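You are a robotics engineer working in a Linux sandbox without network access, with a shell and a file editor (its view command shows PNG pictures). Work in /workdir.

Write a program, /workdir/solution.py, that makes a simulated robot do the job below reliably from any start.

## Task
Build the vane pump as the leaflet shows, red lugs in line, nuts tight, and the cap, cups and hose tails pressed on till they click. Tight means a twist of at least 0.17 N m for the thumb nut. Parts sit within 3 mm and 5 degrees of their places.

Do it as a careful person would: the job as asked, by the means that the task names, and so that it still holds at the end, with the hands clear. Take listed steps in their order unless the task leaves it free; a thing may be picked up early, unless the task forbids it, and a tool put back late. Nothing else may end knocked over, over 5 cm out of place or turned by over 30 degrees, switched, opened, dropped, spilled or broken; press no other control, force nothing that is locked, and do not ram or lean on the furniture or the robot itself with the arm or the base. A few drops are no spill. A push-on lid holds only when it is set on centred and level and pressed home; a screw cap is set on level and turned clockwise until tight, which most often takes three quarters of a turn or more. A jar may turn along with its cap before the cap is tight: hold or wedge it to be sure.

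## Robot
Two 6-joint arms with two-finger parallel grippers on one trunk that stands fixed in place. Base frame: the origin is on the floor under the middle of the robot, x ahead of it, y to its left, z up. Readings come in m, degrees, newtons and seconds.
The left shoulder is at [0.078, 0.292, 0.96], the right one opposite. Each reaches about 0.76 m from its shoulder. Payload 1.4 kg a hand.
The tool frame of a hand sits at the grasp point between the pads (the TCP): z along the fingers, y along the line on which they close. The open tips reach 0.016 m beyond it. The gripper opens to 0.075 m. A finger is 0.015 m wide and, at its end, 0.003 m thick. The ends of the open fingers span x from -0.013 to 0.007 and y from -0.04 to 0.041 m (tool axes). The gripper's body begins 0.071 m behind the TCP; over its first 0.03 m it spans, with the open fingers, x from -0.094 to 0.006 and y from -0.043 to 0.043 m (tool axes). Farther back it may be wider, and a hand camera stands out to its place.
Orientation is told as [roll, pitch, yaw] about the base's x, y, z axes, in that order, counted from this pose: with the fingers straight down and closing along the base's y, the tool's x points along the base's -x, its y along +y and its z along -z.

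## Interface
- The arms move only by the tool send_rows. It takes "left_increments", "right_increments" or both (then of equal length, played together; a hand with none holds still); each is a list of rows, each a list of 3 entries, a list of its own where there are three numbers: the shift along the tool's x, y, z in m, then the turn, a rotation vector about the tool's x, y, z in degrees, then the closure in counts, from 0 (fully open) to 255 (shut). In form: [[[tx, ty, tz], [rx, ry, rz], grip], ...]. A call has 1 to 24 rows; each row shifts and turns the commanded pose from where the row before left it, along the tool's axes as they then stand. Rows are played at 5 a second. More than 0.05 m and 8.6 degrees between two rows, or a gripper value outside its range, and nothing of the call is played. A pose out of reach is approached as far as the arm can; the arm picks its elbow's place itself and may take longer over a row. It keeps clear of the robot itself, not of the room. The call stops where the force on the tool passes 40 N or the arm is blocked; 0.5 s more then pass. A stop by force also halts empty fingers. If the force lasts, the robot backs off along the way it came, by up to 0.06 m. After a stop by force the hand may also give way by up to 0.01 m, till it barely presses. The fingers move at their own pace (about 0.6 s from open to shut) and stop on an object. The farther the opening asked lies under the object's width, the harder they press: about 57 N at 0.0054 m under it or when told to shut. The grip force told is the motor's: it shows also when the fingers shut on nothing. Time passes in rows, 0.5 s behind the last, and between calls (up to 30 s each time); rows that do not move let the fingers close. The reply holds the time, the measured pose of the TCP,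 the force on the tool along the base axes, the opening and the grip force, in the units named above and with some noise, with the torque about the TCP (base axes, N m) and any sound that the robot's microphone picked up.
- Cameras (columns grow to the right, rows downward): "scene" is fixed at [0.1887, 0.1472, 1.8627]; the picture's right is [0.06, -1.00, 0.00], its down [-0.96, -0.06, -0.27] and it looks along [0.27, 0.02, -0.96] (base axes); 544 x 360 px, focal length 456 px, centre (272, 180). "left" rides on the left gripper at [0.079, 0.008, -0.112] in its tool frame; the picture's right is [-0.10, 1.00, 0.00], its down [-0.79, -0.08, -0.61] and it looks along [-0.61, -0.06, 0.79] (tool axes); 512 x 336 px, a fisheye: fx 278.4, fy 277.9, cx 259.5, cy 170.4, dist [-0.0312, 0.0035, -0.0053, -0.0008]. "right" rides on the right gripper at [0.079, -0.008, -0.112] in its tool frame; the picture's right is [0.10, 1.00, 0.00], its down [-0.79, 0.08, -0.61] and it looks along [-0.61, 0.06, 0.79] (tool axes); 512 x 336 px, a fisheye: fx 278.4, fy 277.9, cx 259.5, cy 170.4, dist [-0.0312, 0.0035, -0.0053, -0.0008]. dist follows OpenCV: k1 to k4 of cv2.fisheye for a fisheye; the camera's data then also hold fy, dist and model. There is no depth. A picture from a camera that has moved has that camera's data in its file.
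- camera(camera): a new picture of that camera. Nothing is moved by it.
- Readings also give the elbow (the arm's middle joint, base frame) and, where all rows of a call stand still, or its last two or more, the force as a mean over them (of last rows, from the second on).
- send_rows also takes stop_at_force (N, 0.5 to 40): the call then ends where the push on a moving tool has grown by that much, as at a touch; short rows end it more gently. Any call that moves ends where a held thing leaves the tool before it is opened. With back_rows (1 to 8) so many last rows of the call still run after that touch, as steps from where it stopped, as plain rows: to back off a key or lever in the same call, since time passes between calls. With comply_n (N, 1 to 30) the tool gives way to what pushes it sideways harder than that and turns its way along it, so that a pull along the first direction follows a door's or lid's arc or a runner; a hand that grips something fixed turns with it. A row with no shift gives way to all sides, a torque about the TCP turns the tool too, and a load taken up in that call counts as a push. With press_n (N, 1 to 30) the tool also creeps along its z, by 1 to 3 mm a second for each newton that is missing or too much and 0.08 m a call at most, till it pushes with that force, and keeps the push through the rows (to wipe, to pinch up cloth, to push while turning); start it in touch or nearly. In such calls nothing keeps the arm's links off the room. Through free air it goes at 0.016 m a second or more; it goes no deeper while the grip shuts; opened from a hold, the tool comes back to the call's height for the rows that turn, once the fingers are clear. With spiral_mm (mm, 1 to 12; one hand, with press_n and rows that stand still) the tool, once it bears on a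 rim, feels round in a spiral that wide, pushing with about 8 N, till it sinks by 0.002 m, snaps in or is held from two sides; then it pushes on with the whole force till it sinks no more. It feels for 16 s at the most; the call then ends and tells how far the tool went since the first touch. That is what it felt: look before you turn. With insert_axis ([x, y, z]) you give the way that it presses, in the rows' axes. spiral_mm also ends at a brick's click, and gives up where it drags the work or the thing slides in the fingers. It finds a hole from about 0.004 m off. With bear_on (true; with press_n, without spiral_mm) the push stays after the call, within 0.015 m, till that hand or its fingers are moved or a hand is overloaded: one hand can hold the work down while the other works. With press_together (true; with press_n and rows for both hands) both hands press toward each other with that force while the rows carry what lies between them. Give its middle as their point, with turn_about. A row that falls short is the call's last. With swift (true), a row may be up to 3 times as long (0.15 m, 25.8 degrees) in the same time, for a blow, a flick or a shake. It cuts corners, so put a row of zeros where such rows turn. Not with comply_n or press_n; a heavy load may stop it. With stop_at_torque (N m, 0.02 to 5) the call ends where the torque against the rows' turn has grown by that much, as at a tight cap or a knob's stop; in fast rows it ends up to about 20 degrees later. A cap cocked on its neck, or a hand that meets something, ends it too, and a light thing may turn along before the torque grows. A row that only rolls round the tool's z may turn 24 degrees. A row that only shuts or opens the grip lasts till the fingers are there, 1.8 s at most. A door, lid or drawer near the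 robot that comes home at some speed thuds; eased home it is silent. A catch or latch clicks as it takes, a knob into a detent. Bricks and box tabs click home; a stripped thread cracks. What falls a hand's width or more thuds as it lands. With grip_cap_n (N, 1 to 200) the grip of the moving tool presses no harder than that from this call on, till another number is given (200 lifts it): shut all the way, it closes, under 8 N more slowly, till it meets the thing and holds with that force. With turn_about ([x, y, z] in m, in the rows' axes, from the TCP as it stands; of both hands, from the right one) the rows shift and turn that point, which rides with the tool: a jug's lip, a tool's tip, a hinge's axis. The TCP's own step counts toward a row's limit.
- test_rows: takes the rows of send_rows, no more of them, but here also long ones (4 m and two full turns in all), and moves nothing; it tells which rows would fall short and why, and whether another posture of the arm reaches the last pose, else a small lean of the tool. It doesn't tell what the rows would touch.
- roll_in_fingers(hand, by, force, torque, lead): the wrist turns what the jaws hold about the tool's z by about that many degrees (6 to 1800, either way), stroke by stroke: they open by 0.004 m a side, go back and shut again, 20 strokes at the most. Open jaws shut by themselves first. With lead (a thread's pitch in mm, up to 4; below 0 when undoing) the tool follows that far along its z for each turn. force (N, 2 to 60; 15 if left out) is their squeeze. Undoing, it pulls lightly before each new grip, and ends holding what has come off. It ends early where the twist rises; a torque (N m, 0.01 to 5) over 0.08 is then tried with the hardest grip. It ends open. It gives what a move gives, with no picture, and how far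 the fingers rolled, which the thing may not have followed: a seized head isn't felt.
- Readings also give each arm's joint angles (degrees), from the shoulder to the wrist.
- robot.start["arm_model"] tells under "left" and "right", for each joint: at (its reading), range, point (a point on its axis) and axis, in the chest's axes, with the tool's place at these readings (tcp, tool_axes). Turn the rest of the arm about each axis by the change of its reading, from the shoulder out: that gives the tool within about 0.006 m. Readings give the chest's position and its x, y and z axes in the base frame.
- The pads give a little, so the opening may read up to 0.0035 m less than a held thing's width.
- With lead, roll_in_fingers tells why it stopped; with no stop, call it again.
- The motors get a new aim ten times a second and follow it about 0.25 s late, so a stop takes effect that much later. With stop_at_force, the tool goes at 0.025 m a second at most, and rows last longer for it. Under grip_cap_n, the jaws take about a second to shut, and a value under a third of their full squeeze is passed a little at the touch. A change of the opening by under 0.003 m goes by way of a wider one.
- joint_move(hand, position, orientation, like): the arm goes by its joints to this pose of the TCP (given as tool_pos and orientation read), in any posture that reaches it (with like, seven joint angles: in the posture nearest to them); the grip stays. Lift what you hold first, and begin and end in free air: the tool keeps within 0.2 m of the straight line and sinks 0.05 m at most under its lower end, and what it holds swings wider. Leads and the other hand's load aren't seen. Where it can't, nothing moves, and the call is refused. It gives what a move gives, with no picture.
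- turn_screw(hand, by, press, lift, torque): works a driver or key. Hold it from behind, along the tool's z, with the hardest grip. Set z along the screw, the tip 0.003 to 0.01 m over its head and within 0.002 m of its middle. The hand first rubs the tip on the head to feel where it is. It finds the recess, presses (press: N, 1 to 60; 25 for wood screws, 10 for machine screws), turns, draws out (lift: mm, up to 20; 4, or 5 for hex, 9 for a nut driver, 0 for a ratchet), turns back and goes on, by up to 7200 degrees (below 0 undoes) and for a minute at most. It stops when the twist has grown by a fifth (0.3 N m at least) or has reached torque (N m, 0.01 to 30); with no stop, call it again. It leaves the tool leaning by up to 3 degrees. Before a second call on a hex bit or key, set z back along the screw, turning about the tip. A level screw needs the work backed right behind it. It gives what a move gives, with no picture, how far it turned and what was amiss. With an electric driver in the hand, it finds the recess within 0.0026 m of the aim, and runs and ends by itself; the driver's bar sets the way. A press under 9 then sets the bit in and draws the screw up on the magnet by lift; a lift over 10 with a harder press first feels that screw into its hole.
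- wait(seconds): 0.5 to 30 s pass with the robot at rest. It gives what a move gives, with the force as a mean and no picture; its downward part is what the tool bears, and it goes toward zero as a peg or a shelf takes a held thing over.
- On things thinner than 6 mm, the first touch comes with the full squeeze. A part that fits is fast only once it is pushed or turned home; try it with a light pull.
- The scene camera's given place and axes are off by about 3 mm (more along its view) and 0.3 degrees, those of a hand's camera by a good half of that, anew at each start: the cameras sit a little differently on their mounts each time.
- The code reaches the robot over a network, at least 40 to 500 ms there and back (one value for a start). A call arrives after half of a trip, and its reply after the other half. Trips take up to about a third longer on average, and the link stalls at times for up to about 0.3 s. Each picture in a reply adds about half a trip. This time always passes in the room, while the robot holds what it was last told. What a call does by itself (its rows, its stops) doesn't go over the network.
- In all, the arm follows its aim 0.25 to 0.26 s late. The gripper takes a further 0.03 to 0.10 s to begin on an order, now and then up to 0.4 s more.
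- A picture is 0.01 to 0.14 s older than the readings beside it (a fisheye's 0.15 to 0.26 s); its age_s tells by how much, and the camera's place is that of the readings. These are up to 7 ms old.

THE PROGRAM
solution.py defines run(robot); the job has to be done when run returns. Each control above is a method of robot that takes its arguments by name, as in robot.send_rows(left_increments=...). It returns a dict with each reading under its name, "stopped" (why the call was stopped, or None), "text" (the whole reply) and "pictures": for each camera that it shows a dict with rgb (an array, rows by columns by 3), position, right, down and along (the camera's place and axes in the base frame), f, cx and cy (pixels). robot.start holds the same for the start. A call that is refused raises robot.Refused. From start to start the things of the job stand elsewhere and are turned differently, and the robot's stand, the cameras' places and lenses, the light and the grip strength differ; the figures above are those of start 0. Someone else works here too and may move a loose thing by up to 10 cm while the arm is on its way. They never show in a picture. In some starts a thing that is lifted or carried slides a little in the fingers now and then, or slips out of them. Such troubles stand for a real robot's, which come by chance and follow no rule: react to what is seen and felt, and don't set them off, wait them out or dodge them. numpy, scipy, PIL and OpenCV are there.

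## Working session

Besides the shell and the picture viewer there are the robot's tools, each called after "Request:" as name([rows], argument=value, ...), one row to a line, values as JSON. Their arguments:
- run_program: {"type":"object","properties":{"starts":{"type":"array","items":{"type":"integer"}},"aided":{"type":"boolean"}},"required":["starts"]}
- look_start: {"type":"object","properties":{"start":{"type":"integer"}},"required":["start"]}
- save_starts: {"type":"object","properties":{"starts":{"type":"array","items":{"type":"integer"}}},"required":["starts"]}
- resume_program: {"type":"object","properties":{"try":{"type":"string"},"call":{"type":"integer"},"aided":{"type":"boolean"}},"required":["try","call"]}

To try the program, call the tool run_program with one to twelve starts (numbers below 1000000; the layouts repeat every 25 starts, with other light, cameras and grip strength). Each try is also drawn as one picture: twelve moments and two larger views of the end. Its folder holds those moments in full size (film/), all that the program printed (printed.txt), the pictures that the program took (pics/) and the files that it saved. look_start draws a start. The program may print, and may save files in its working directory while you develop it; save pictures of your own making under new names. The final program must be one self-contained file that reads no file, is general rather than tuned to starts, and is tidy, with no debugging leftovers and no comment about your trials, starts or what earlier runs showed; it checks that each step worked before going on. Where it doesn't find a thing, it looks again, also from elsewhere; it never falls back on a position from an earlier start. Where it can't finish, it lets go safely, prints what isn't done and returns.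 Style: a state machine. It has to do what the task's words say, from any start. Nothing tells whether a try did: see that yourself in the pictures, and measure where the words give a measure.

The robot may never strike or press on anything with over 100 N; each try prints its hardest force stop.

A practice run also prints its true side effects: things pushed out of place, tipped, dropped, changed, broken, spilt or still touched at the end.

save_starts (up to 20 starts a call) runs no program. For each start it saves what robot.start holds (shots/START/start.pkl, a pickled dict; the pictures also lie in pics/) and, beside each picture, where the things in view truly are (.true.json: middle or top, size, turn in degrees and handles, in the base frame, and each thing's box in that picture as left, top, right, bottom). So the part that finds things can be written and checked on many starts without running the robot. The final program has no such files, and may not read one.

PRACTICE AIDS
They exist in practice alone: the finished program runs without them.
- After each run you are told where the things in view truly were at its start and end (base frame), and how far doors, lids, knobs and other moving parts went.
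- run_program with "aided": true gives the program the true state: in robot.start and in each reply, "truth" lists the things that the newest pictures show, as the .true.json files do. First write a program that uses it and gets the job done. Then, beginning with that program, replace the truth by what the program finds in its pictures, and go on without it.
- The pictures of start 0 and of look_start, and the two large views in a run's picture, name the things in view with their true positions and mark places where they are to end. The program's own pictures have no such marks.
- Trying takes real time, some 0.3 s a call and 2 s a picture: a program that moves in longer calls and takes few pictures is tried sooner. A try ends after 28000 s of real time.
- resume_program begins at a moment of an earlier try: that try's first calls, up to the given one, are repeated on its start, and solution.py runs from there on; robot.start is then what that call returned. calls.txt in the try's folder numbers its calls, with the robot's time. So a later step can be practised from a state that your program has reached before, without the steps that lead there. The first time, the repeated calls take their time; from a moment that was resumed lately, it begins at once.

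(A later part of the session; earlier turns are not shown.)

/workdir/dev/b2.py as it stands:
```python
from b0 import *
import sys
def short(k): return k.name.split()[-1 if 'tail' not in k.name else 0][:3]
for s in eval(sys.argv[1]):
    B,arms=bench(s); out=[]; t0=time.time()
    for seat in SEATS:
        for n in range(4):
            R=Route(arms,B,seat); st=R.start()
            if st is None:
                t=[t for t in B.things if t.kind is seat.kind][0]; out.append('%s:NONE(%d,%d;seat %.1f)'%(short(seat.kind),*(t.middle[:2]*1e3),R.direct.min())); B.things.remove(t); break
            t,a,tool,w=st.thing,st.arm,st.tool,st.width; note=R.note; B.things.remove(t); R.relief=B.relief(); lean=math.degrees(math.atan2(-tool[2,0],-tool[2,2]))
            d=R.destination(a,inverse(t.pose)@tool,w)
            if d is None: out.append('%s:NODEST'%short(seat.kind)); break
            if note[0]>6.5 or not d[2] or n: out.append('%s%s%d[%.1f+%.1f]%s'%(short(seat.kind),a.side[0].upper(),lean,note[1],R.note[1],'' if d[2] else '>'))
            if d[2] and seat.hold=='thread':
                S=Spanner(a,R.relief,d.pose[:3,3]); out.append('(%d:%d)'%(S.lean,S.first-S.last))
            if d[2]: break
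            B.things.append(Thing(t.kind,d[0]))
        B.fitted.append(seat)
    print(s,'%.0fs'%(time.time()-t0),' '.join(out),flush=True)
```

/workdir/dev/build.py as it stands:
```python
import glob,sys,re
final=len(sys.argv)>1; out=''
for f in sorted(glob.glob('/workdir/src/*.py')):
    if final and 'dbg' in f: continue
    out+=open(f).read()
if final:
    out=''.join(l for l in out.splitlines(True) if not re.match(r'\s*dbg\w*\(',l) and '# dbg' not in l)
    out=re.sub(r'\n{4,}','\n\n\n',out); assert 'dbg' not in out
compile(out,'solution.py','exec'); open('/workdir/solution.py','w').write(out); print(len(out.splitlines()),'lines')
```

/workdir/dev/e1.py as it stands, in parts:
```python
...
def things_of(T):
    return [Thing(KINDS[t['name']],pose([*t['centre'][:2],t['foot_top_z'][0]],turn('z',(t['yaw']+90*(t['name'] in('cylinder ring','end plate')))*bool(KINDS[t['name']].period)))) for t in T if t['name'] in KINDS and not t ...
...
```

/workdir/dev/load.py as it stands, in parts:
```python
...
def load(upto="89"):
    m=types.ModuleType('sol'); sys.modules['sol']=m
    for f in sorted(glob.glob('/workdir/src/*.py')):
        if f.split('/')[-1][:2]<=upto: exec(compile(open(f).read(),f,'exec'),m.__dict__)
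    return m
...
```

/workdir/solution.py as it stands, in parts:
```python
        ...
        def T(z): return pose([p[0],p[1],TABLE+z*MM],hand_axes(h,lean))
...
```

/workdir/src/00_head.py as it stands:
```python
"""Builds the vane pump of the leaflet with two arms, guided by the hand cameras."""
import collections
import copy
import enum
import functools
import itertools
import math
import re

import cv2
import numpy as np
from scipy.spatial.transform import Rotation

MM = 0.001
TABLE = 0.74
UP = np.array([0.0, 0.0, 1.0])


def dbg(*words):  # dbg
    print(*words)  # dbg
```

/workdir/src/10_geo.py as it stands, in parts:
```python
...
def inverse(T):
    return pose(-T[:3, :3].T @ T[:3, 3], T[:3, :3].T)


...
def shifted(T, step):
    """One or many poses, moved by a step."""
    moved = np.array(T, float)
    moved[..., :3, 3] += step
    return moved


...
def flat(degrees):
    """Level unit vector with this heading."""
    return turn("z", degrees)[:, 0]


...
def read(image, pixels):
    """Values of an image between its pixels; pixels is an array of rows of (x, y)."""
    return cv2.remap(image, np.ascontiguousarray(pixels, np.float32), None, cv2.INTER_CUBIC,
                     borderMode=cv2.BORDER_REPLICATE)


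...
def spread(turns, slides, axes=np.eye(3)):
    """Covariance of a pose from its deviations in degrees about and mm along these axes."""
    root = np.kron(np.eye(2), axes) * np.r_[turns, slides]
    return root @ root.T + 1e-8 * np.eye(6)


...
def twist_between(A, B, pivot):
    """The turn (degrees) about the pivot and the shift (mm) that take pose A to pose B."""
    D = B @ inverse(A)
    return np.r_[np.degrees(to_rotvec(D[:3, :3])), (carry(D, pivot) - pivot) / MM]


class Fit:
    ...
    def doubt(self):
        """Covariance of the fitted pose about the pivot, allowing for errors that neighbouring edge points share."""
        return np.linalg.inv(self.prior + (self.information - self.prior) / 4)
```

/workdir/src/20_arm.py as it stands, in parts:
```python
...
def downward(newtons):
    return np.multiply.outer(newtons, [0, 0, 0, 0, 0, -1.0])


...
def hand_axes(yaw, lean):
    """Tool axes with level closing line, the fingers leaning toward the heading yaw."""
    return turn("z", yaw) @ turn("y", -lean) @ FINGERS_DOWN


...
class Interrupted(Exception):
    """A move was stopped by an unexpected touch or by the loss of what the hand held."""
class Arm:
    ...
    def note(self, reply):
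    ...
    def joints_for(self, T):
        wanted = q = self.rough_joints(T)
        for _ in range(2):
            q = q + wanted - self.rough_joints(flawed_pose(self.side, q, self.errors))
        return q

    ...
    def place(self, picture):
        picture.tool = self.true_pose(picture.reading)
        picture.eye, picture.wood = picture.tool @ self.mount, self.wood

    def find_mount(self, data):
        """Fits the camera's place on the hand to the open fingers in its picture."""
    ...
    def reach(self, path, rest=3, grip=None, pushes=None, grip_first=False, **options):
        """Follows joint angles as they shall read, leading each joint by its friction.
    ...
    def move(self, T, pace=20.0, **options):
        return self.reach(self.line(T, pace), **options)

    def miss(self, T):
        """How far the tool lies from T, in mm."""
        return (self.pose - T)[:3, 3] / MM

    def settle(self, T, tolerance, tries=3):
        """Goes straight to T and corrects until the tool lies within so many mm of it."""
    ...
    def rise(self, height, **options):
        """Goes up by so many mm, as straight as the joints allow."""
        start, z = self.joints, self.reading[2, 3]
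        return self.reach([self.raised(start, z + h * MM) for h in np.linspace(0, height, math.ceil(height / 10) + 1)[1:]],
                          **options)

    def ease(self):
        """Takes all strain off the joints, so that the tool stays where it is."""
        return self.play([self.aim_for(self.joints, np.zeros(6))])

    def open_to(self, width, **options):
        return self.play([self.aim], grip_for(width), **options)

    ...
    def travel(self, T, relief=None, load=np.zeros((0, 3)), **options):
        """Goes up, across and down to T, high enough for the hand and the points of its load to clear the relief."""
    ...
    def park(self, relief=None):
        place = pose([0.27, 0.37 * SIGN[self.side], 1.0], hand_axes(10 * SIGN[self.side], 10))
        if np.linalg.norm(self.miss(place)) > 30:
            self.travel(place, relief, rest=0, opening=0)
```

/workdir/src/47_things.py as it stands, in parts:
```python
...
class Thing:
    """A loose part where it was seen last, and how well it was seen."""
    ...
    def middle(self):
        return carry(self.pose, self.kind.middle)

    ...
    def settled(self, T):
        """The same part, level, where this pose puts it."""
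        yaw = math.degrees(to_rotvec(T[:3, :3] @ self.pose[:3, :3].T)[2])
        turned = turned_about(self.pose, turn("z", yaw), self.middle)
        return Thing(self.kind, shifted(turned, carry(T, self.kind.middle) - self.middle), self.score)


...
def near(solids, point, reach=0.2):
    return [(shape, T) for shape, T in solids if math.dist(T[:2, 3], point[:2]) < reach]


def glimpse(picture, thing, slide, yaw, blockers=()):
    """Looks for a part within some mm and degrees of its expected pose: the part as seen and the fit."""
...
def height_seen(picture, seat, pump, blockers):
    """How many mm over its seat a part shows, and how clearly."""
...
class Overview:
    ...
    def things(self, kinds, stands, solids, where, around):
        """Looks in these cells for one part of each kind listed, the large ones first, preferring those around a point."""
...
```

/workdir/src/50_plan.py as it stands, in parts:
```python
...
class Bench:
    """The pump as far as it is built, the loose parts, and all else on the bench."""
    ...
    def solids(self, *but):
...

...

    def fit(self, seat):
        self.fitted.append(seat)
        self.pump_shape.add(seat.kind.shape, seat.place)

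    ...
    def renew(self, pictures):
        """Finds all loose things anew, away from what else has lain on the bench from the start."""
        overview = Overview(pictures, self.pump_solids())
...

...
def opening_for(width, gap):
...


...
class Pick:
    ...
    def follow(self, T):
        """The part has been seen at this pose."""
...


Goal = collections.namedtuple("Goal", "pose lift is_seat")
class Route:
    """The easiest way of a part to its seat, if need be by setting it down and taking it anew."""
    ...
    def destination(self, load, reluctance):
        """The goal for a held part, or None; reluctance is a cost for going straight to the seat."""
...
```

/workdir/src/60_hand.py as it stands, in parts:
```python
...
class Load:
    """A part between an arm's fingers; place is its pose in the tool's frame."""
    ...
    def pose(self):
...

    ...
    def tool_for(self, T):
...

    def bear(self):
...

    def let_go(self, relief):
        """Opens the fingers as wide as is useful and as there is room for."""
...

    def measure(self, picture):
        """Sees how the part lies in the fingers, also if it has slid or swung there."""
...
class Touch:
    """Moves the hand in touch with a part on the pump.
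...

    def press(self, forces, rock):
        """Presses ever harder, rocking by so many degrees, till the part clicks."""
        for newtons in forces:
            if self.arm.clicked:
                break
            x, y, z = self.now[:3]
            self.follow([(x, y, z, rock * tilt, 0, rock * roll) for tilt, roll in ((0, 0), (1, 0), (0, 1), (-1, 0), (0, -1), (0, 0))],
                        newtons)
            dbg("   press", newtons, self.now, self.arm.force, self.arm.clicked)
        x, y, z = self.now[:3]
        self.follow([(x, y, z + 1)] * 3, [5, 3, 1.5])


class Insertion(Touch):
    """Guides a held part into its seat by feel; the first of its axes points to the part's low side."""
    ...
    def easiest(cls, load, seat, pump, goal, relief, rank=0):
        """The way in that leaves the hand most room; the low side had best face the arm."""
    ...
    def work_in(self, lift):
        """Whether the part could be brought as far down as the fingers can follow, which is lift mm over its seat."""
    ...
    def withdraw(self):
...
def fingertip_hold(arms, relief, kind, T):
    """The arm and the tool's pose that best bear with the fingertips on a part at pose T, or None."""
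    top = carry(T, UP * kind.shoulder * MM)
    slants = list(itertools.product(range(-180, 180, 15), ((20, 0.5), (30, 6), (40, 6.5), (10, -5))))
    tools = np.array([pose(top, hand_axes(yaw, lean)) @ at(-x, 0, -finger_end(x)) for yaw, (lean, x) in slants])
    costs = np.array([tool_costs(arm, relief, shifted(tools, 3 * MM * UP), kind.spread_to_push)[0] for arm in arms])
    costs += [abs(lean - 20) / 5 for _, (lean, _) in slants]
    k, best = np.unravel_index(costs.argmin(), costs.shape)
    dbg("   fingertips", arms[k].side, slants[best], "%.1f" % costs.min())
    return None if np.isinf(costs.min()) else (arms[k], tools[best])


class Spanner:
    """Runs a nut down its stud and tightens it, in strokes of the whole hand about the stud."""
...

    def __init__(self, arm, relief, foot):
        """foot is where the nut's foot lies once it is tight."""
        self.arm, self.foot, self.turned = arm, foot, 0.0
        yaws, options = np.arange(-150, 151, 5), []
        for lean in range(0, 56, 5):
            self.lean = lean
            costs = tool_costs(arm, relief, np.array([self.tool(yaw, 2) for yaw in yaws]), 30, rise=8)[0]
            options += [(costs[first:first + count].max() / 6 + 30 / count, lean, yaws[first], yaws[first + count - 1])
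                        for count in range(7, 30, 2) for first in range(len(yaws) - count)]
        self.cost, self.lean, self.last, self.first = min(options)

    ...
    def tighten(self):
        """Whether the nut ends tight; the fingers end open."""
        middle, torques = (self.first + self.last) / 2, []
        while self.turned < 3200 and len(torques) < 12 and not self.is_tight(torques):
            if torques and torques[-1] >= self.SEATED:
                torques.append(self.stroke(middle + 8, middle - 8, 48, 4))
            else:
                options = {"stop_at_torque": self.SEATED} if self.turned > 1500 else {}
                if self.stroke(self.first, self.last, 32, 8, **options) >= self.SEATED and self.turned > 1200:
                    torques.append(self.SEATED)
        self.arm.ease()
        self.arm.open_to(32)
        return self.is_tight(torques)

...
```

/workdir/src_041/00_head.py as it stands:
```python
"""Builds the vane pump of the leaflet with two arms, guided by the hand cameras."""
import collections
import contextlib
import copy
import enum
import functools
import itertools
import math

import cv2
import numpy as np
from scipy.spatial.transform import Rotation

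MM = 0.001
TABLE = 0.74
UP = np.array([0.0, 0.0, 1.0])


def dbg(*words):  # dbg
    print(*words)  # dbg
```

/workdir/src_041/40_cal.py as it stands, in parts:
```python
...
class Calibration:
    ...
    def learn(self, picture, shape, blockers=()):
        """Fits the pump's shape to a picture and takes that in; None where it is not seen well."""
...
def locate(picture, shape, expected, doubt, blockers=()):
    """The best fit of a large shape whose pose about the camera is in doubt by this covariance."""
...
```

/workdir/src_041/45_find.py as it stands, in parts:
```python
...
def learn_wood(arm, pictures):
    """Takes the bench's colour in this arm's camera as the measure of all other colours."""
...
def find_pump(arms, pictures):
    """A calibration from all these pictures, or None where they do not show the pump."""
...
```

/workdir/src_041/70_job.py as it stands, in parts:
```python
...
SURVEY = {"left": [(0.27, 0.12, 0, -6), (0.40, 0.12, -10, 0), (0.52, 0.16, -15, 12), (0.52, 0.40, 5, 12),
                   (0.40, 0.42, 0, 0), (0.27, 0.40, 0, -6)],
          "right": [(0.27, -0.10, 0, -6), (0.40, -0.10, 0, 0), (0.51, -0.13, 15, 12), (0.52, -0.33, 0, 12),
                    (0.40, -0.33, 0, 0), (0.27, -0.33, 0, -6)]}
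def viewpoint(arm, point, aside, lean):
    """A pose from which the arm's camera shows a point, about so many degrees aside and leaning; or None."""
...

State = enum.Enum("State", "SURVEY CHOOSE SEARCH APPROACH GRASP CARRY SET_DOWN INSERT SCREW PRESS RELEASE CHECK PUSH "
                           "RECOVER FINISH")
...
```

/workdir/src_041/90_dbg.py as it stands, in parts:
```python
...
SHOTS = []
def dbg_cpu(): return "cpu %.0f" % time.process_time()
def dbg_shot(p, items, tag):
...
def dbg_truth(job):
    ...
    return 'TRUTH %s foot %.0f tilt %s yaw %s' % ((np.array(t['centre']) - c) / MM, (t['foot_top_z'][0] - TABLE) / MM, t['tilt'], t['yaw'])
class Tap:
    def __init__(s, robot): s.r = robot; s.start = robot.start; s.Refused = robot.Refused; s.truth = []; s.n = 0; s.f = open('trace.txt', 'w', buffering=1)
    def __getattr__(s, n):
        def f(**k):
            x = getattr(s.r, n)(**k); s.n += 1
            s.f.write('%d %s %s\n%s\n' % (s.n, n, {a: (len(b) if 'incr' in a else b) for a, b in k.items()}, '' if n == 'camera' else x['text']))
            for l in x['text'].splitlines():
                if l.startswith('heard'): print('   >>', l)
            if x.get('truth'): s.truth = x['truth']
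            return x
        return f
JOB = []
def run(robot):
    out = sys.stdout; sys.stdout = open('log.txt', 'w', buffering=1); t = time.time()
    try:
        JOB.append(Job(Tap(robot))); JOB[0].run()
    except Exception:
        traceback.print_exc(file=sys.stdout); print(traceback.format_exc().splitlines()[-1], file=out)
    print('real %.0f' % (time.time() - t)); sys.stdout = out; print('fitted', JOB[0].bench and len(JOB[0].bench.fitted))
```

```bash
cd /workdir && python - <<'EOF'
P='/workdir/src/'
s=open(P+'70_job.py').read()
head=s[:s.index('State = enum.Enum')]
body='''State = enum.Enum("State", "SURVEY SEARCH CHOOSE APPROACH GRASP CARRY SET_DOWN INSERT PRESS RELEASE SCREW INSPECT CHECK PUSH "
                           "RECOVER FINISH")


class Job:
    """The state machine: each state is a method that does its step, checks it and names the next state."""

    def __init__(self, robot):
        self.robot, self.arms = robot, [Arm(robot, side) for side in SIGN]
        self.arm, self.bench, self.load, self.given_up = self.arms[0], None, None, False
        self.begin_step()

    def begin_step(self):
        self.tries, self.stray, self.felt, self.tight = collections.Counter(), None, None, False
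        for arm in self.arms:
            arm.clicked = False

    def run(self):
        state = State.SURVEY
        while state:
            dbg("#", state.name, "t", max(arm.reply["time"] for arm in self.arms), "call", self.robot.n, dbg_cpu())
            try:
                state = getattr(self, state.name.lower())()
            except (Interrupted, self.robot.Refused) as trouble:
                print(f"{state.name} was interrupted: {trouble}")
                state = State.RECOVER if self.may("recover", 6) else State.FINISH if self.may("finish", 2) else None
        left = SEATS[len(self.bench.fitted) if self.bench else 0:]
        print("Not done: " + ", ".join(seat.kind.name for seat in left) if left else "The pump is built.")

    @property
    def seat(self):
        return SEATS[len(self.bench.fitted)]

    def may(self, what, times):
        """Counts another try at something for the present part; whether that many are allowed."""
        self.tries[what] += 1
        return self.tries[what] <= times

    def use(self, arm):
        if arm is not self.arm:
            self.arm.park(self.bench and self.bench.relief())
            self.arm = arm
        return arm

    def sweep(self, count):
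        """Pictures of the whole bench, from other angles at each count."""
        pictures, aside = [], (0, 20, -20)[(count - 1) % 3]
        for arm in sorted(self.arms, key=lambda arm: arm is not self.arm):
            for x, y, yaw, lean in SURVEY[arm.side]:
                self.use(arm).travel(pose([x, y, 0.925], hand_axes(yaw + aside, lean)), rest=2, opening=0)
                pictures.append(arm.picture())
        return pictures

    def sight_pump(self, picture, blockers=()):
        """The pump's pose as this picture shows it, or as known where it shows too little."""
        calibration = self.bench.calibration
        fit = locate(picture, self.bench.pump_shape, calibration.pump, calibration.doubt(picture) * 4, blockers)
        dbg("   pump %.2f/%d" % (fit.support, fit.seen), twist_between(calibration.pump, fit.pose, picture.tool[:3, 3]))
        return fit.pose if fit.support > 0.45 and fit.seen > 40 else calibration.pump

    def sight_seat(self):
        """The pump's pose, and how many mm over its seat the present part shows, or None where it is not clear."""
        seat, picture = self.seat, self.arm.picture()
        pump = self.sight_pump(picture, [(seat.kind.shape, self.bench.pump @ seat.place)])
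        height, score = height_seen(picture, seat, pump, [(self.bench.pump_shape, shifted(pump, -3 * MM * UP))])
        dbg_shot(picture, [(seat.kind.shape, shifted(pump @ seat.place, UP * height * MM))], "check")
        dbg("   seen h %.1f score %.2f" % (height, score), dbg_truth(self))
        return pump, height if score > (0.55 if seat.kind is VANE else 0.4) else None

    def go_over_seat(self):
        """Brings the fingertips of the better arm over the seat; tells the pose in which they would bear on its part."""
        seat, relief = self.seat, self.bench.relief()
        arm, tool = fingertip_hold(self.arms, relief, seat.kind, self.bench.pump @ seat.place)
        self.use(arm).travel(shifted(tool, UP * (seat.mouths[0] + 20) * MM), relief, opening=seat.kind.spread_to_push)
        return tool

    # ------------------------------------------------------------ finding

    def survey(self):
        if not self.may("survey", 3):
            return State.FINISH
        for arm in self.arms if self.tries["survey"] == 1 else ():
            arm.find_mount(self.robot.start["pictures"][arm.side])
            arm.park()
        pictures = self.sweep(self.tries["survey"])
        for arm in self.arms:
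            learn_wood(arm, pictures)
        calibration = find_pump(self.arms, pictures)
        if calibration is None:
            return State.SURVEY
        for arm, (aside, lean) in itertools.product(self.arms[::-1], ((-65, 0), (0, 25), (65, 0))):
            if (view := viewpoint(arm, calibration.pump[:3, 3] + UP * 0.03, aside, lean)) is not None:
                self.use(arm).travel(view, rest=2)
                pictures.append(arm.picture())
                calibration.learn(pictures[-1], BASE)
        for picture in pictures:
            picture.arm.place(picture)
        self.bench = Bench(calibration, pictures)
        dbg("pump", calibration.values[-3:], len(self.bench.things), "things")
        return State.CHOOSE

    def search(self):
        """Finds the loose parts anew; one that is missing after it was tried in its seat may have stayed there."""
        if not self.may("search", 5):
            return State.FINISH
        bench, kind = self.bench, self.seat.kind
        before = list(bench.things)  # dbg
        bench.renew(self.sweep(self.tries["search"]))
        dbg_search(self, before)
        missing = sum(seat.kind is kind for seat in SEATS[len(bench.fitted):]) > len(bench.things_of(kind))
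        return State.INSPECT if missing and self.tries["insert"] and self.may("inspect", 1) else State.CHOOSE

    def choose(self):
        if len(self.bench.fitted) == len(SEATS) or not self.may("fetch", 14):
            return State.FINISH
        self.route = Route(self.arms, self.bench, self.seat)
        wanted = [self.stray] if self.stray in self.bench.things else self.bench.things_of(self.seat.kind)
        self.pick = self.route.start(wanted) or self.clearing_pick(wanted)
        if self.pick is None:
            return State.SEARCH
        dbg("##", len(self.bench.fitted), self.pick.thing.kind.name, self.pick.arm.side, np.array(self.route.note), self.pick.arm.joints_for(self.pick.tool).round(), "at", self.pick.thing.middle * 1e3, "rest", self.pick.thing.rest, "makeshift" * int(self.pick.makeshift))
        return State.APPROACH

    def clearing_pick(self, wanted):
        """A pick that takes another part out of the hand's way to one of these, or None."""
        for other in self.bench.things:
            blocked = [thing for thing in wanted if thing is not other and math.dist(thing.middle, other.middle) < 0.25]
            if self.route.start(blocked, other):
                route = Route(self.arms, self.bench, next(seat for seat in SEATS if seat.kind is other.kind))
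                if pick := route.start([other]):
                    self.route, pick.makeshift = route, True
                    return pick
        return None

    # ------------------------------------------------------------ fetching

    def approach(self):
        pick, thing, arm = self.pick, self.pick.thing, self.use(self.pick.arm)
        arm.travel(shifted(pick.tool, UP * 0.04), self.bench.relief(), opening=pick.opening)
        picture, blockers = arm.picture(), near(self.bench.solids(thing), thing.middle)
        seen, fit = glimpse(picture, thing, 4, 5, blockers)
        dbg("   hover %.2f %.2f/%d" % (seen.score, fit.support, fit.seen), twist_between(thing.pose, seen.pose, thing.middle)[2:], "miss", arm.miss(shifted(pick.tool, UP * 0.04)))
        dbg_shot(picture, [seen.solid], "hover")
        if seen.score < 0.25:
            return State.SEARCH
        change = twist_between(thing.pose, seen.pose, thing.middle)
        pick.follow(seen.pose)
        self.doubt = fit.doubt
        return State.CHOOSE if np.linalg.norm(change[3:]) > 7 or abs(change[2]) > 8 else State.GRASP

    def grasp(self):
        pick, thing, arm = self.pick, self.pick.thing, self.arm
        arm.settle(shifted(pick.tool, UP * 0.03), 3.0)
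        arm.settle(pick.tool, 2.2, 2)
        picture = arm.picture()
        fit = Fit(picture, thing.kind.shape, thing.pose, self.doubt + spread([0.1] * 3, [0.5] * 3), thing.middle,
                  blockers=near(self.bench.solids(thing), thing.middle))
        dbg("   at %.2f/%d" % (fit.support, fit.seen), twist_between(thing.pose, fit.pose, thing.middle)[2:])
        dbg_shot(picture, [(thing.kind.shape, fit.pose)], "at")
        pick.follow(thing.settled(fit.pose).pose)
        if fit.support > 0.25:
            if np.linalg.norm(arm.miss(pick.tool)) > 2.8:
                arm.settle(pick.tool, 2.2, 2)
            arm.ease()
            arm.open_to(0, grip_cap_n=thing.kind.squeeze)
        load = Load(pick)
        dbg("   closed %.1f %.1f" % (arm.width, arm.squeeze), arm.miss(pick.tool))
        if not load.firm:
            arm.open_to(pick.opening)
            arm.rise(40)
            return State.CHOOSE if self.may("miss", 1) else State.SEARCH
        self.load, self.felt = load, None
        self.bench.things.remove(thing)
        self.route.relief = self.bench.relief()
        load.bear()
        arm.rise(35)
        picture = arm.picture()
        load.measure(picture)
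        dbg_shot(picture, [(load.kind.shape, load.pose)], "held")
        return State.CARRY if load.firm else State.RECOVER

    def carry(self):
        """Takes the part over its seat, or to a free place if it had better be gripped anew."""
        load, arm = self.load, self.arm
        doubtful = (load.slide > 4.5 or self.tries["insert"] == 3) and self.tries["set down"] < 2
        reluctance = np.inf if load.makeshift or self.given_up else 99 * doubtful
        self.goal = self.route.destination(load, reluctance) or Goal(self.pick.thing.pose, 0, False)
        dbg("   goal lift %.1f" % self.goal.lift, self.goal.is_seat, np.array(self.route.note), "slide %.1f" % load.slide)
        height = self.seat.mouths[0] + 18 if self.goal.is_seat else 25
        arm.travel(load.tool_for(shifted(self.goal.pose, UP * height * MM)), self.route.relief, carry(load.place, load.kind.points))
        if not load.firm:
            return State.RECOVER
        return State.INSERT if self.goal.is_seat else State.SET_DOWN

    def has_slid(self, picture):
        """Measures the held part; whether its way has to be planned anew."""
        before = self.load.place
        self.load.measure(picture)
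        return math.dist(before[:3, 3], self.load.place[:3, 3]) > 3 * MM and self.may("replan", 4)

    def set_down(self):
        load, arm, picture = self.load, self.arm, self.arm.picture()
        if self.has_slid(picture):
            return State.CARRY
        dbg_shot(picture, [(load.kind.shape, load.pose)], "down")
        tool = load.tool_for(self.goal.pose)
        arm.settle(shifted(tool, UP * 6 * MM), 2.0, 2)
        arm.reach([arm.joints_for(shifted(tool, UP * z * MM)) for z in (4, 2, 0, -1.5, -1)], 1, pushes=downward([0, 0, 0, 0, 1.5]))
        if not load.firm:
            return State.RECOVER
        thing = Thing(load.kind, self.goal.pose).settled(shifted(load.pose, UP * (self.goal.pose - load.pose)[2, 3]))
        dbg("   down", arm.miss(tool))
        load.let_go(self.route.relief)
        self.load = None
        self.bench.things.append(thing)
        self.tries.update(["set down"] + ["insert"] * (self.tries["insert"] == 3))
        arm.rise(40, rest=0)
        return State.FINISH if self.given_up else State.CHOOSE

    # ------------------------------------------------------------ fitting

    def insert(self):
        load, seat, picture = self.load, self.seat, self.arm.picture()
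        slid = self.has_slid(picture)
        pump = self.sight_pump(picture, [(load.kind.shape, load.pose)])
        dbg_shot(picture, [(load.kind.shape, load.pose), (self.bench.pump_shape, pump)], "over")
        if slid:
            return State.CARRY
        goal = pump @ inverse(self.bench.pump) @ self.goal.pose
        way = self.way = Insertion.easiest(load, seat, pump, goal, self.route.relief, self.tries["insert"])
        self.nut_foot, self.nut_height, self.arm.clicked = goal[:3, 3], 6.0, False
        if not self.may("insert", 8):
            return State.FINISH
        if not way.work_in(self.goal.lift):
            way.withdraw()
            if way.height > seat.mouths[0] + 3:
                return State.CARRY
        return State.PRESS if seat.hold == "click" else State.RELEASE

    def press(self):
        self.way.press((8, 12, 16), 2)
        return State.RELEASE

    def release(self):
        dbg("   release", self.way.now, "h %.1f" % self.way.height)
        self.load.let_go(self.route.relief)
        self.load = None
        if self.seat.hold == "thread":
            return State.SCREW
        self.arm.rise(45)
        return State.CHECK

    def screw(self):
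        arm = self.arm
        spanner = Spanner(arm, self.bench.relief(), self.nut_foot, self.nut_height)
        dbg("   spanner %.1f lean %d %d..%d" % (spanner.cost, spanner.lean, spanner.first, spanner.last))
        self.tight = spanner.tighten()
        arm.rise(45)
        return State.CHECK

    def push(self):
        """Bears down on the part with the fingertips, which also tells how high it sits."""
        seat, tool = self.seat, self.go_over_seat()
        pump, height = self.sight_seat()
        touch = Touch(self.arm, pump @ inverse(self.bench.pump) @ tool, carry(pump @ seat.place, UP * seat.kind.shoulder * MM), flat(0))
        if touch.feel_from(seat.mouths[0] + 6 if height is None else height + 7):
            touch.press((6, 12, 18, 24) if seat.hold else (4, 8, 12), 0.5, seat.twist)
        self.felt = touch.now[2]
        dbg("   felt", touch.now)
        self.arm.rise(50)
        return State.CHECK

    def inspect(self):
        self.go_over_seat()
        return State.CHECK

    def check(self):
        """Judges the present part by what was seen, felt and heard, and goes on only if it is in its place."""
        seat, (pump, seen) = self.seat, self.sight_seat()
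        height = seen if self.felt is None else self.felt
        if seat.hold:
            in_place = (self.tight or self.arm.clicked) and (seen is None or seen < 3 or self.felt is not None and height < 3)
        elif self.felt is None:
            in_place = seat.kind is VANE if seen is None else seen < 2 and seat.kind is not BEARING
        else:
            in_place = -4 < height < 2.5
        dbg("   check", seen, self.felt, self.tight, self.arm.clicked, "OK" if in_place else "BAD")
        if in_place:
            self.bench.fit(seat)
            self.begin_step()
            return State.CHOOSE
        if seat.hold == "thread" and seen is not None and self.may("screw", 2):
            self.nut_foot, self.nut_height = carry(pump, seat.place[:3, 3]), seen
            return State.SCREW
        if seat.hold != "thread" and (self.felt is None or height > -4) and self.may("push", 3 + 2 * self.tries["take back"]):
            return State.PUSH
        if height is None or height < -4:
            self.felt = None
            return State.SEARCH
        if seat.hold == "thread" or not self.may("take back", 2):
            return State.FINISH
        self.stray = Thing(seat.kind, shifted(pump @ seat.place, UP * max(height, 0) * MM))
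        self.bench.things.append(self.stray)
        return State.CHOOSE

    # ------------------------------------------------------------ troubles and the end

    def recover(self):
        """Gets the hand clear, keeping hold of a part that is still between the fingers and comes along."""
        arm, load = self.arm, self.load
        if load and arm.width > 2 and arm.squeeze > 5:
            if not load.firm:
                load.width, load.makeshift = arm.width, True
            start = arm.reading[2, 3]
            arm.rise(25)
            if arm.reading[2, 3] > start + 12 * MM:
                return State.CARRY
        self.load, arm.weight = None, 0.0
        if arm.width > 2 and arm.squeeze > 5:
            arm.ease()
            arm.open_to(opening_for(arm.width, 4))
        arm.rise(50)
        return State.SEARCH if self.bench else State.SURVEY

    def finish(self):
        if self.load and not self.given_up:
            self.given_up = True
            return State.CARRY
        if self.load:
            self.load.let_go(self.route.relief)
        for arm in self.arms:
            arm.park(self.bench and self.bench.relief())
        return None


def run(robot):
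    Job(robot).run()
'''
open(P+'70_job.py','w').write(head+body)
def sub(p,a,b):
    s=open(p).read(); assert s.count(a)==1,(p,a,s.count(a)); open(p,'w').write(s.replace(a,b))
sub(P+'50_plan.py','''    def fit(self, seat):''','''    def things_of(self, kind):
        return [thing for thing in self.things if thing.kind is kind]

    def fit(self, seat):''')
sub(P+'60_hand.py','''    def press(self, forces, rock):
        """Presses ever harder, rocking by so many degrees, till the part clicks."""
        for newtons in forces:
            if self.arm.clicked:
                break
            x, y, z = self.now[:3]
            self.follow([(x, y, z, rock * tilt, 0, rock * roll) for tilt, roll in ((0, 0), (1, 0), (0, 1), (-1, 0), (0, -1), (0, 0))],
                        newtons)
''','''    def feel_from(self, height):
        """Comes down from this height till the hand bears on something; whether that was no lower than the seated part."""
        self.arm.settle(self.tool(0, 0, height), 1.8)
        while (z := self.now[2]) > -4:
            self.follow([(0, 0, z - step) for step in (2, 4, 6, 7.5, 9, 7)], [0] * 5 + [2])
            if self.now[2] > z - 7:
                break
        return self.now[2] > -4

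    def press(self, forces, rock, twist=0):
        """Presses ever harder, rocking and twisting by so many degrees, till the part clicks."""
        for newtons in forces:
            if self.arm.clicked:
                break
            x, y, z = self.now[:3]
            self.follow([(x, y, z, rock * tilt, twist * roll, rock * roll)
                         for tilt, roll in ((0, 0), (1, 0), (0, 1), (-1, 0), (0, -1), (0, 0))], newtons)
''')
sub(P+'60_hand.py','''on a part at pose T, or None."""''','''on a part at pose T."""''')
sub(P+'60_hand.py','''    return None if np.isinf(costs.min()) else (arms[k], tools[best])
''','''    if np.isinf(costs.min()):
        raise Interrupted("there is no room for the hand over the seat")
    return arms[k], tools[best]
''')
sub(P+'60_hand.py','''    def __init__(self, arm, relief, foot):
        """foot is where the nut's foot lies once it is tight."""
        self.arm, self.foot, self.turned = arm, foot, 0.0
''','''    def __init__(self, arm, relief, foot, height):
        """foot is where the nut's foot will lie once it is tight, and height how many mm it has yet to go."""
        self.arm, self.foot, self.turned = arm, foot, (6 - height) * 360
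''')
sub(P+'60_hand.py','''        middle, torques = (self.first + self.last) / 2, []
''','''        middle, torques = (self.first + self.last) / 2, []
        if abs(self.arm.width - 33) > 8:
            self.arm.open_to(30)
        yaw = np.clip(self.yaw, self.last, self.first)
        if self.arm.miss(self.tool(yaw, self.height))[2] > 20:
            self.arm.settle(self.tool(yaw, self.height + 20), 3.0)
        self.arm.move(self.tool(yaw, self.height), 15, rest=0)
''')
s=open(P+'90_dbg.py').read()
s=s.replace('class Tap:','''def dbg_search(job, before):
    now = job.bench.things; f = lambda t: '%s(%d,%d,%d)r%d/%.2f' % (t.kind.name, *((t.middle - [0, 0, TABLE]) * 1e3), t.rest, t.score)
    same = lambda a, b: a.kind is b.kind and math.dist(a.middle, b.middle) < .012 and a.rest == b.rest
    print('   SEARCH', len(now), 'of', 20 - len(job.bench.fitted), 'gone', [f(a) for a in before if not any(same(a, b) for b in now)], 'new', [f(a) for a in now if not any(same(a, b) for b in before)])
    print('   truth', [(t['name'], np.round(np.array(t['centre']) * 1e3).tolist(), t['tilt']) for t in job.robot.seen if t['name'] == job.seat.kind.name][-8:])
class Tap:''').replace("s.truth = []; s.n = 0","s.truth = []; s.seen = []; s.n = 0").replace("if x.get('truth'): s.truth = x['truth']","if x.get('truth'): s.truth = x['truth']; s.seen = [t for t in s.seen if not any(t['name'] == u['name'] and math.dist(t['centre'], u['centre']) < .002 for u in s.truth)][-60:] + s.truth")
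s=s.replace("print('fitted', JOB[0].bench and len(JOB[0].bench.fitted))","print('fitted', JOB[0].bench and len(JOB[0].bench.fitted), 'calls', JOB[0].robot.n, 'real %.0f' % (time.time() - t))")
open(P+'90_dbg.py','w').write(s)
open('/workdir/dev/b2.py','w').write('''from b0 import *
import sys
def short(k): return k.name.split()[-1 if 'tail' not in k.name else 0][:3]
for s in eval(sys.argv[1]):
    B,arms=bench(s); out=[]; t0=time.time(); J=Job.__new__(Job); J.arms,J.bench=arms,B
    for seat in SEATS:
        for n in range(5):
            J.route=Route(arms,B,seat); own=B.things_of(seat.kind); st=J.route.start(own) or J.clearing_pick(own); R=J.route
            if st is None:
                t=own[0]; out.append('%s:NONE(%d,%d;seat %.1f)'%(short(seat.kind),*(t.middle[:2]*1e3),R.direct.min())); B.things.remove(t); break
            t,a,tool,w=st.thing,st.arm,st.tool,st.width; note=R.note; B.things.remove(t); R.relief=B.relief(); lean=math.degrees(math.atan2(-tool[2,0],-tool[2,2]))
            L=Load.__new__(Load); L.arm,L.place,L.width=a,inverse(tool)@t.pose,w
            d=R.destination(L,np.inf if st.makeshift else 0)
            if d is None: out.append('%s:NODEST'%short(t.kind)); break
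            if note[0]>6.5 or not d[2] or n: out.append('%s%s%d[%.1f+%.1f]%s'%(short(t.kind),a.side[0].upper(),lean,note[1],R.note[1],'' if d[2] else '>'))
            if d[2] and seat.hold=='thread':
                S=Spanner(a,R.relief,d.pose[:3,3],6); out.append('(%d:%d)'%(S.lean,S.first-S.last))
            if d[2]: break
            B.things.append(Thing(t.kind,d[0]))
        try:
            a,tool=fingertip_hold(arms,B.relief(),seat.kind,B.pump@seat.place); lean=math.degrees(math.atan2(-tool[2,0],-tool[2,2]))
            if abs(lean-20)>1: out.append('push-%s%d'%(short(seat.kind),lean))
        except Interrupted: out.append('NOPUSH-'+short(seat.kind))
        B.fitted.append(seat)
    print(s,'%.0fs'%(time.time()-t0),' '.join(out),flush=True)
''')
EOF
cd dev && (python b2.py 'range(0,13)' | grep -v fingertips > ../v/b2a.txt & python b2.py 'range(13,25)' | grep -v fingertips > ../v/b2b.txt; wait; cat ../v/b2a.txt ../v/b2b.txt | cut -c1-250)
```

```text
0 7s push-pin29 rinL10[0.3+inf]> rinL20[0.2+1.9] push-van29 plaL50[4.0+3.0] (40:110) push-nut29 (55:100) nutR10[0.7+inf]> nutR-30[3.0+3.0] (40:90) push-fil29 push-cup29
1 7s push-pin29 push-van29 plaL57[8.1+inf]> plaL29[0.7+1.6] (40:110) push-nut29 (55:120) (30:100) push-fil29 cupL57[5.5+3.8] push-cup29
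2 6s (30:140) (15:140) (30:110) filR20[0.0+inf]> filL20[0.0+0.6] cupL55[4.5+2.5]
3 6s vanR0[3.7+4.3] (20:140) (15:140) (15:140)
4 9s push-pin29 push-rin29 vanL10[0.3+inf]> vanR29[0.3+4.0] push-van29 vanL50[2.2+10.1] push-van29 vanL10[0.4+inf]> vanR29[0.3+5.4] plaL40[1.1+inf]> plaR29[1.1+1.0] push-pla29 (45:100) push-nut40 (30:120) push-nut29 (25:140) push-bea29 push-cap29 pus
5 7s vanL10[0.0+inf]> vanR10[0.2+3.7] (20:140) (15:140) (15:140)
6 6s push-pin29 push-rin29 push-van29 vanL10[0.4+inf]> vanR40[0.7+5.7] push-van29 push-pla29 (55:100) push-nut40 (25:140) (30:110) push-nut29 push-bea29 push-cap29
7 7s rinL40[1.0+inf]> rinL45[1.5+5.1] push-van29 (45:120) push-nut29 (20:140) (25:140)
8 6s (30:140) (20:140) (15:140)
9 9s (15:140) (30:140) (15:140)
10 8s (15:140) (15:140) (25:140)
11 8s (15:140) (15:140) (25:140)
12 5s (25:140) (15:140) (30:120) beaR52[3.2+2.9]
13 7s (15:140) (15:140) (25:140)
14 6s (40:120) push-nut29 (30:140) (15:140) cupR45[1.8+4.8]
15 6s (20:140) (15:140) (15:140)
16 10s push-pin29 pinR52[7.3+2.5] push-pin29 push-rin29 vanR29[4.1+4.2] push-van29 vanL45[2.1+9.5] push-van29 vanL10[0.4+inf]> vanR29[0.3+6.6] push-pla29 (50:110) push-nut40 (30:110) push-nut29 (30:140) push-bea29 push-cap29 push-fil29 cupR50[1.4+4.1
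17 7s (40:120) push-nut29 (30:130) (15:140)
18 7s (15:140) (15:140) (15:140)
19 8s (25:140) (45:110) (30:110)
20 8s vanL10[0.4+inf]> vanR20[0.0+3.9] (40:130) push-nut29 (25:140) (15:140)
21 6s vanL10[2.9+3.6] (45:120) (30:130) (15:140)
22 7s pinR29[0.5+inf]> pinL20[0.0+0.6] push-pin29 (35:110) push-nut29 (55:90) (40:90) push-fil29 push-cup29
23 9s push-van29 (40:110) push-nut29 (30:120) nutL50[1.7+inf]> nutL-30[3.7+3.2] (30:130)
24 8s (15:140) (30:100) (20:140) cupR10[0.0+inf]> cupL10[0.0+1.0]
```

```bash
cd /workdir && grep "^16\|^4 " v/b2a.txt v/b2b.txt; python dev/build.py; free -m; nproc
```

```text
v/b2a.txt:4 9s push-pin29 push-rin29 vanL10[0.3+inf]> vanR29[0.3+4.0] push-van29 vanL50[2.2+10.1] push-van29 vanL10[0.4+inf]> vanR29[0.3+5.4] plaL40[1.1+inf]> plaR29[1.1+1.0] push-pla29 (45:100) push-nut40 (30:120) push-nut29 (25:140) push-bea29 push-cap29 push-fil29 push-cup29 bluR0[2.0+inf]> bluR-30[3.4+2.5]
v/b2b.txt:16 10s push-pin29 pinR52[7.3+2.5] push-pin29 push-rin29 vanR29[4.1+4.2] push-van29 vanL45[2.1+9.5] push-van29 vanL10[0.4+inf]> vanR29[0.3+6.6] push-pla29 (50:110) push-nut40 (30:110) push-nut29 (30:140) push-bea29 push-cap29 push-fil29 cupR50[1.4+4.1]> filR59[9.8+2.8]> filR20[0.0+0.7] push-cup29
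2383 lines
               total        used        free      shared  buff/cache   available
Mem:            3984         383        3554          13         275        3601
Swap:              0           0           0
2
```

```bash
cd /workdir && python - <<'EOF'
P='/workdir/src/'
def sub(p,a,b):
    s=open(p).read(); assert s.count(a)==1,(p,a,s.count(a)); open(p,'w').write(s.replace(a,b))
sub(P+'70_job.py','''            except (Interrupted, self.robot.Refused) as trouble:
''','''            except Exception as trouble:
                dbg(traceback.format_exc() * (not isinstance(trouble, Interrupted)), end="")
''')
sub(P+'00_head.py','''def dbg(*words):  # dbg
    print(*words)  # dbg''','''def dbg(*words, **options):  # dbg
    print(*words, **options)  # dbg''')
sub(P+'90_dbg.py','''def dbg_cpu(): return "cpu %.0f" % time.process_time()''','''import resource
def dbg_cpu(): return "cpu %.0f rss %d" % (time.process_time(), resource.getrusage(0).ru_maxrss >> 10)''')
EOF
python dev/build.py; python -m pyflakes solution.py 2>&1 | head; python - <<'EOF'
# poor man's undefined-name check
import ast,builtins,symtable
src=open('/workdir/solution.py').read(); top=symtable.symtable(src,'s','exec')
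glob={s.get_name() for s in top.get_symbols() if s.is_assigned() or s.is_imported() or s.is_namespace()}|set(dir(builtins))
def walk(t):
    for s in t.get_symbols():
        if s.is_global() and s.get_name() not in glob: print('undefined',s.get_name(),'in',t.get_name())
    for c in t.get_children(): walk(c)
walk(top)
tree=ast.parse(src); attrs={n.attr for n in ast.walk(tree) if isinstance(n,ast.Attribute) and isinstance(n.ctx,ast.Store)}|{n.name for n in ast.walk(tree) if isinstance(n,(ast.FunctionDef,ast.ClassDef))}|{n.id for n in ast.walk(tree) if isinstance(n,ast.Name) and isinstance(n.ctx,ast.Store)}
print({n.attr for n in ast.walk(tree) if isinstance(n,ast.Attribute) and isinstance(n.value,ast.Name) and n.value.id in('self','arm','load','seat','way','pick','thing','bench','kind','touch','spanner') and n.attr not in attrs})
EOF
```

```text
2385 lines
python3.13: No module named pyflakes
set()
```

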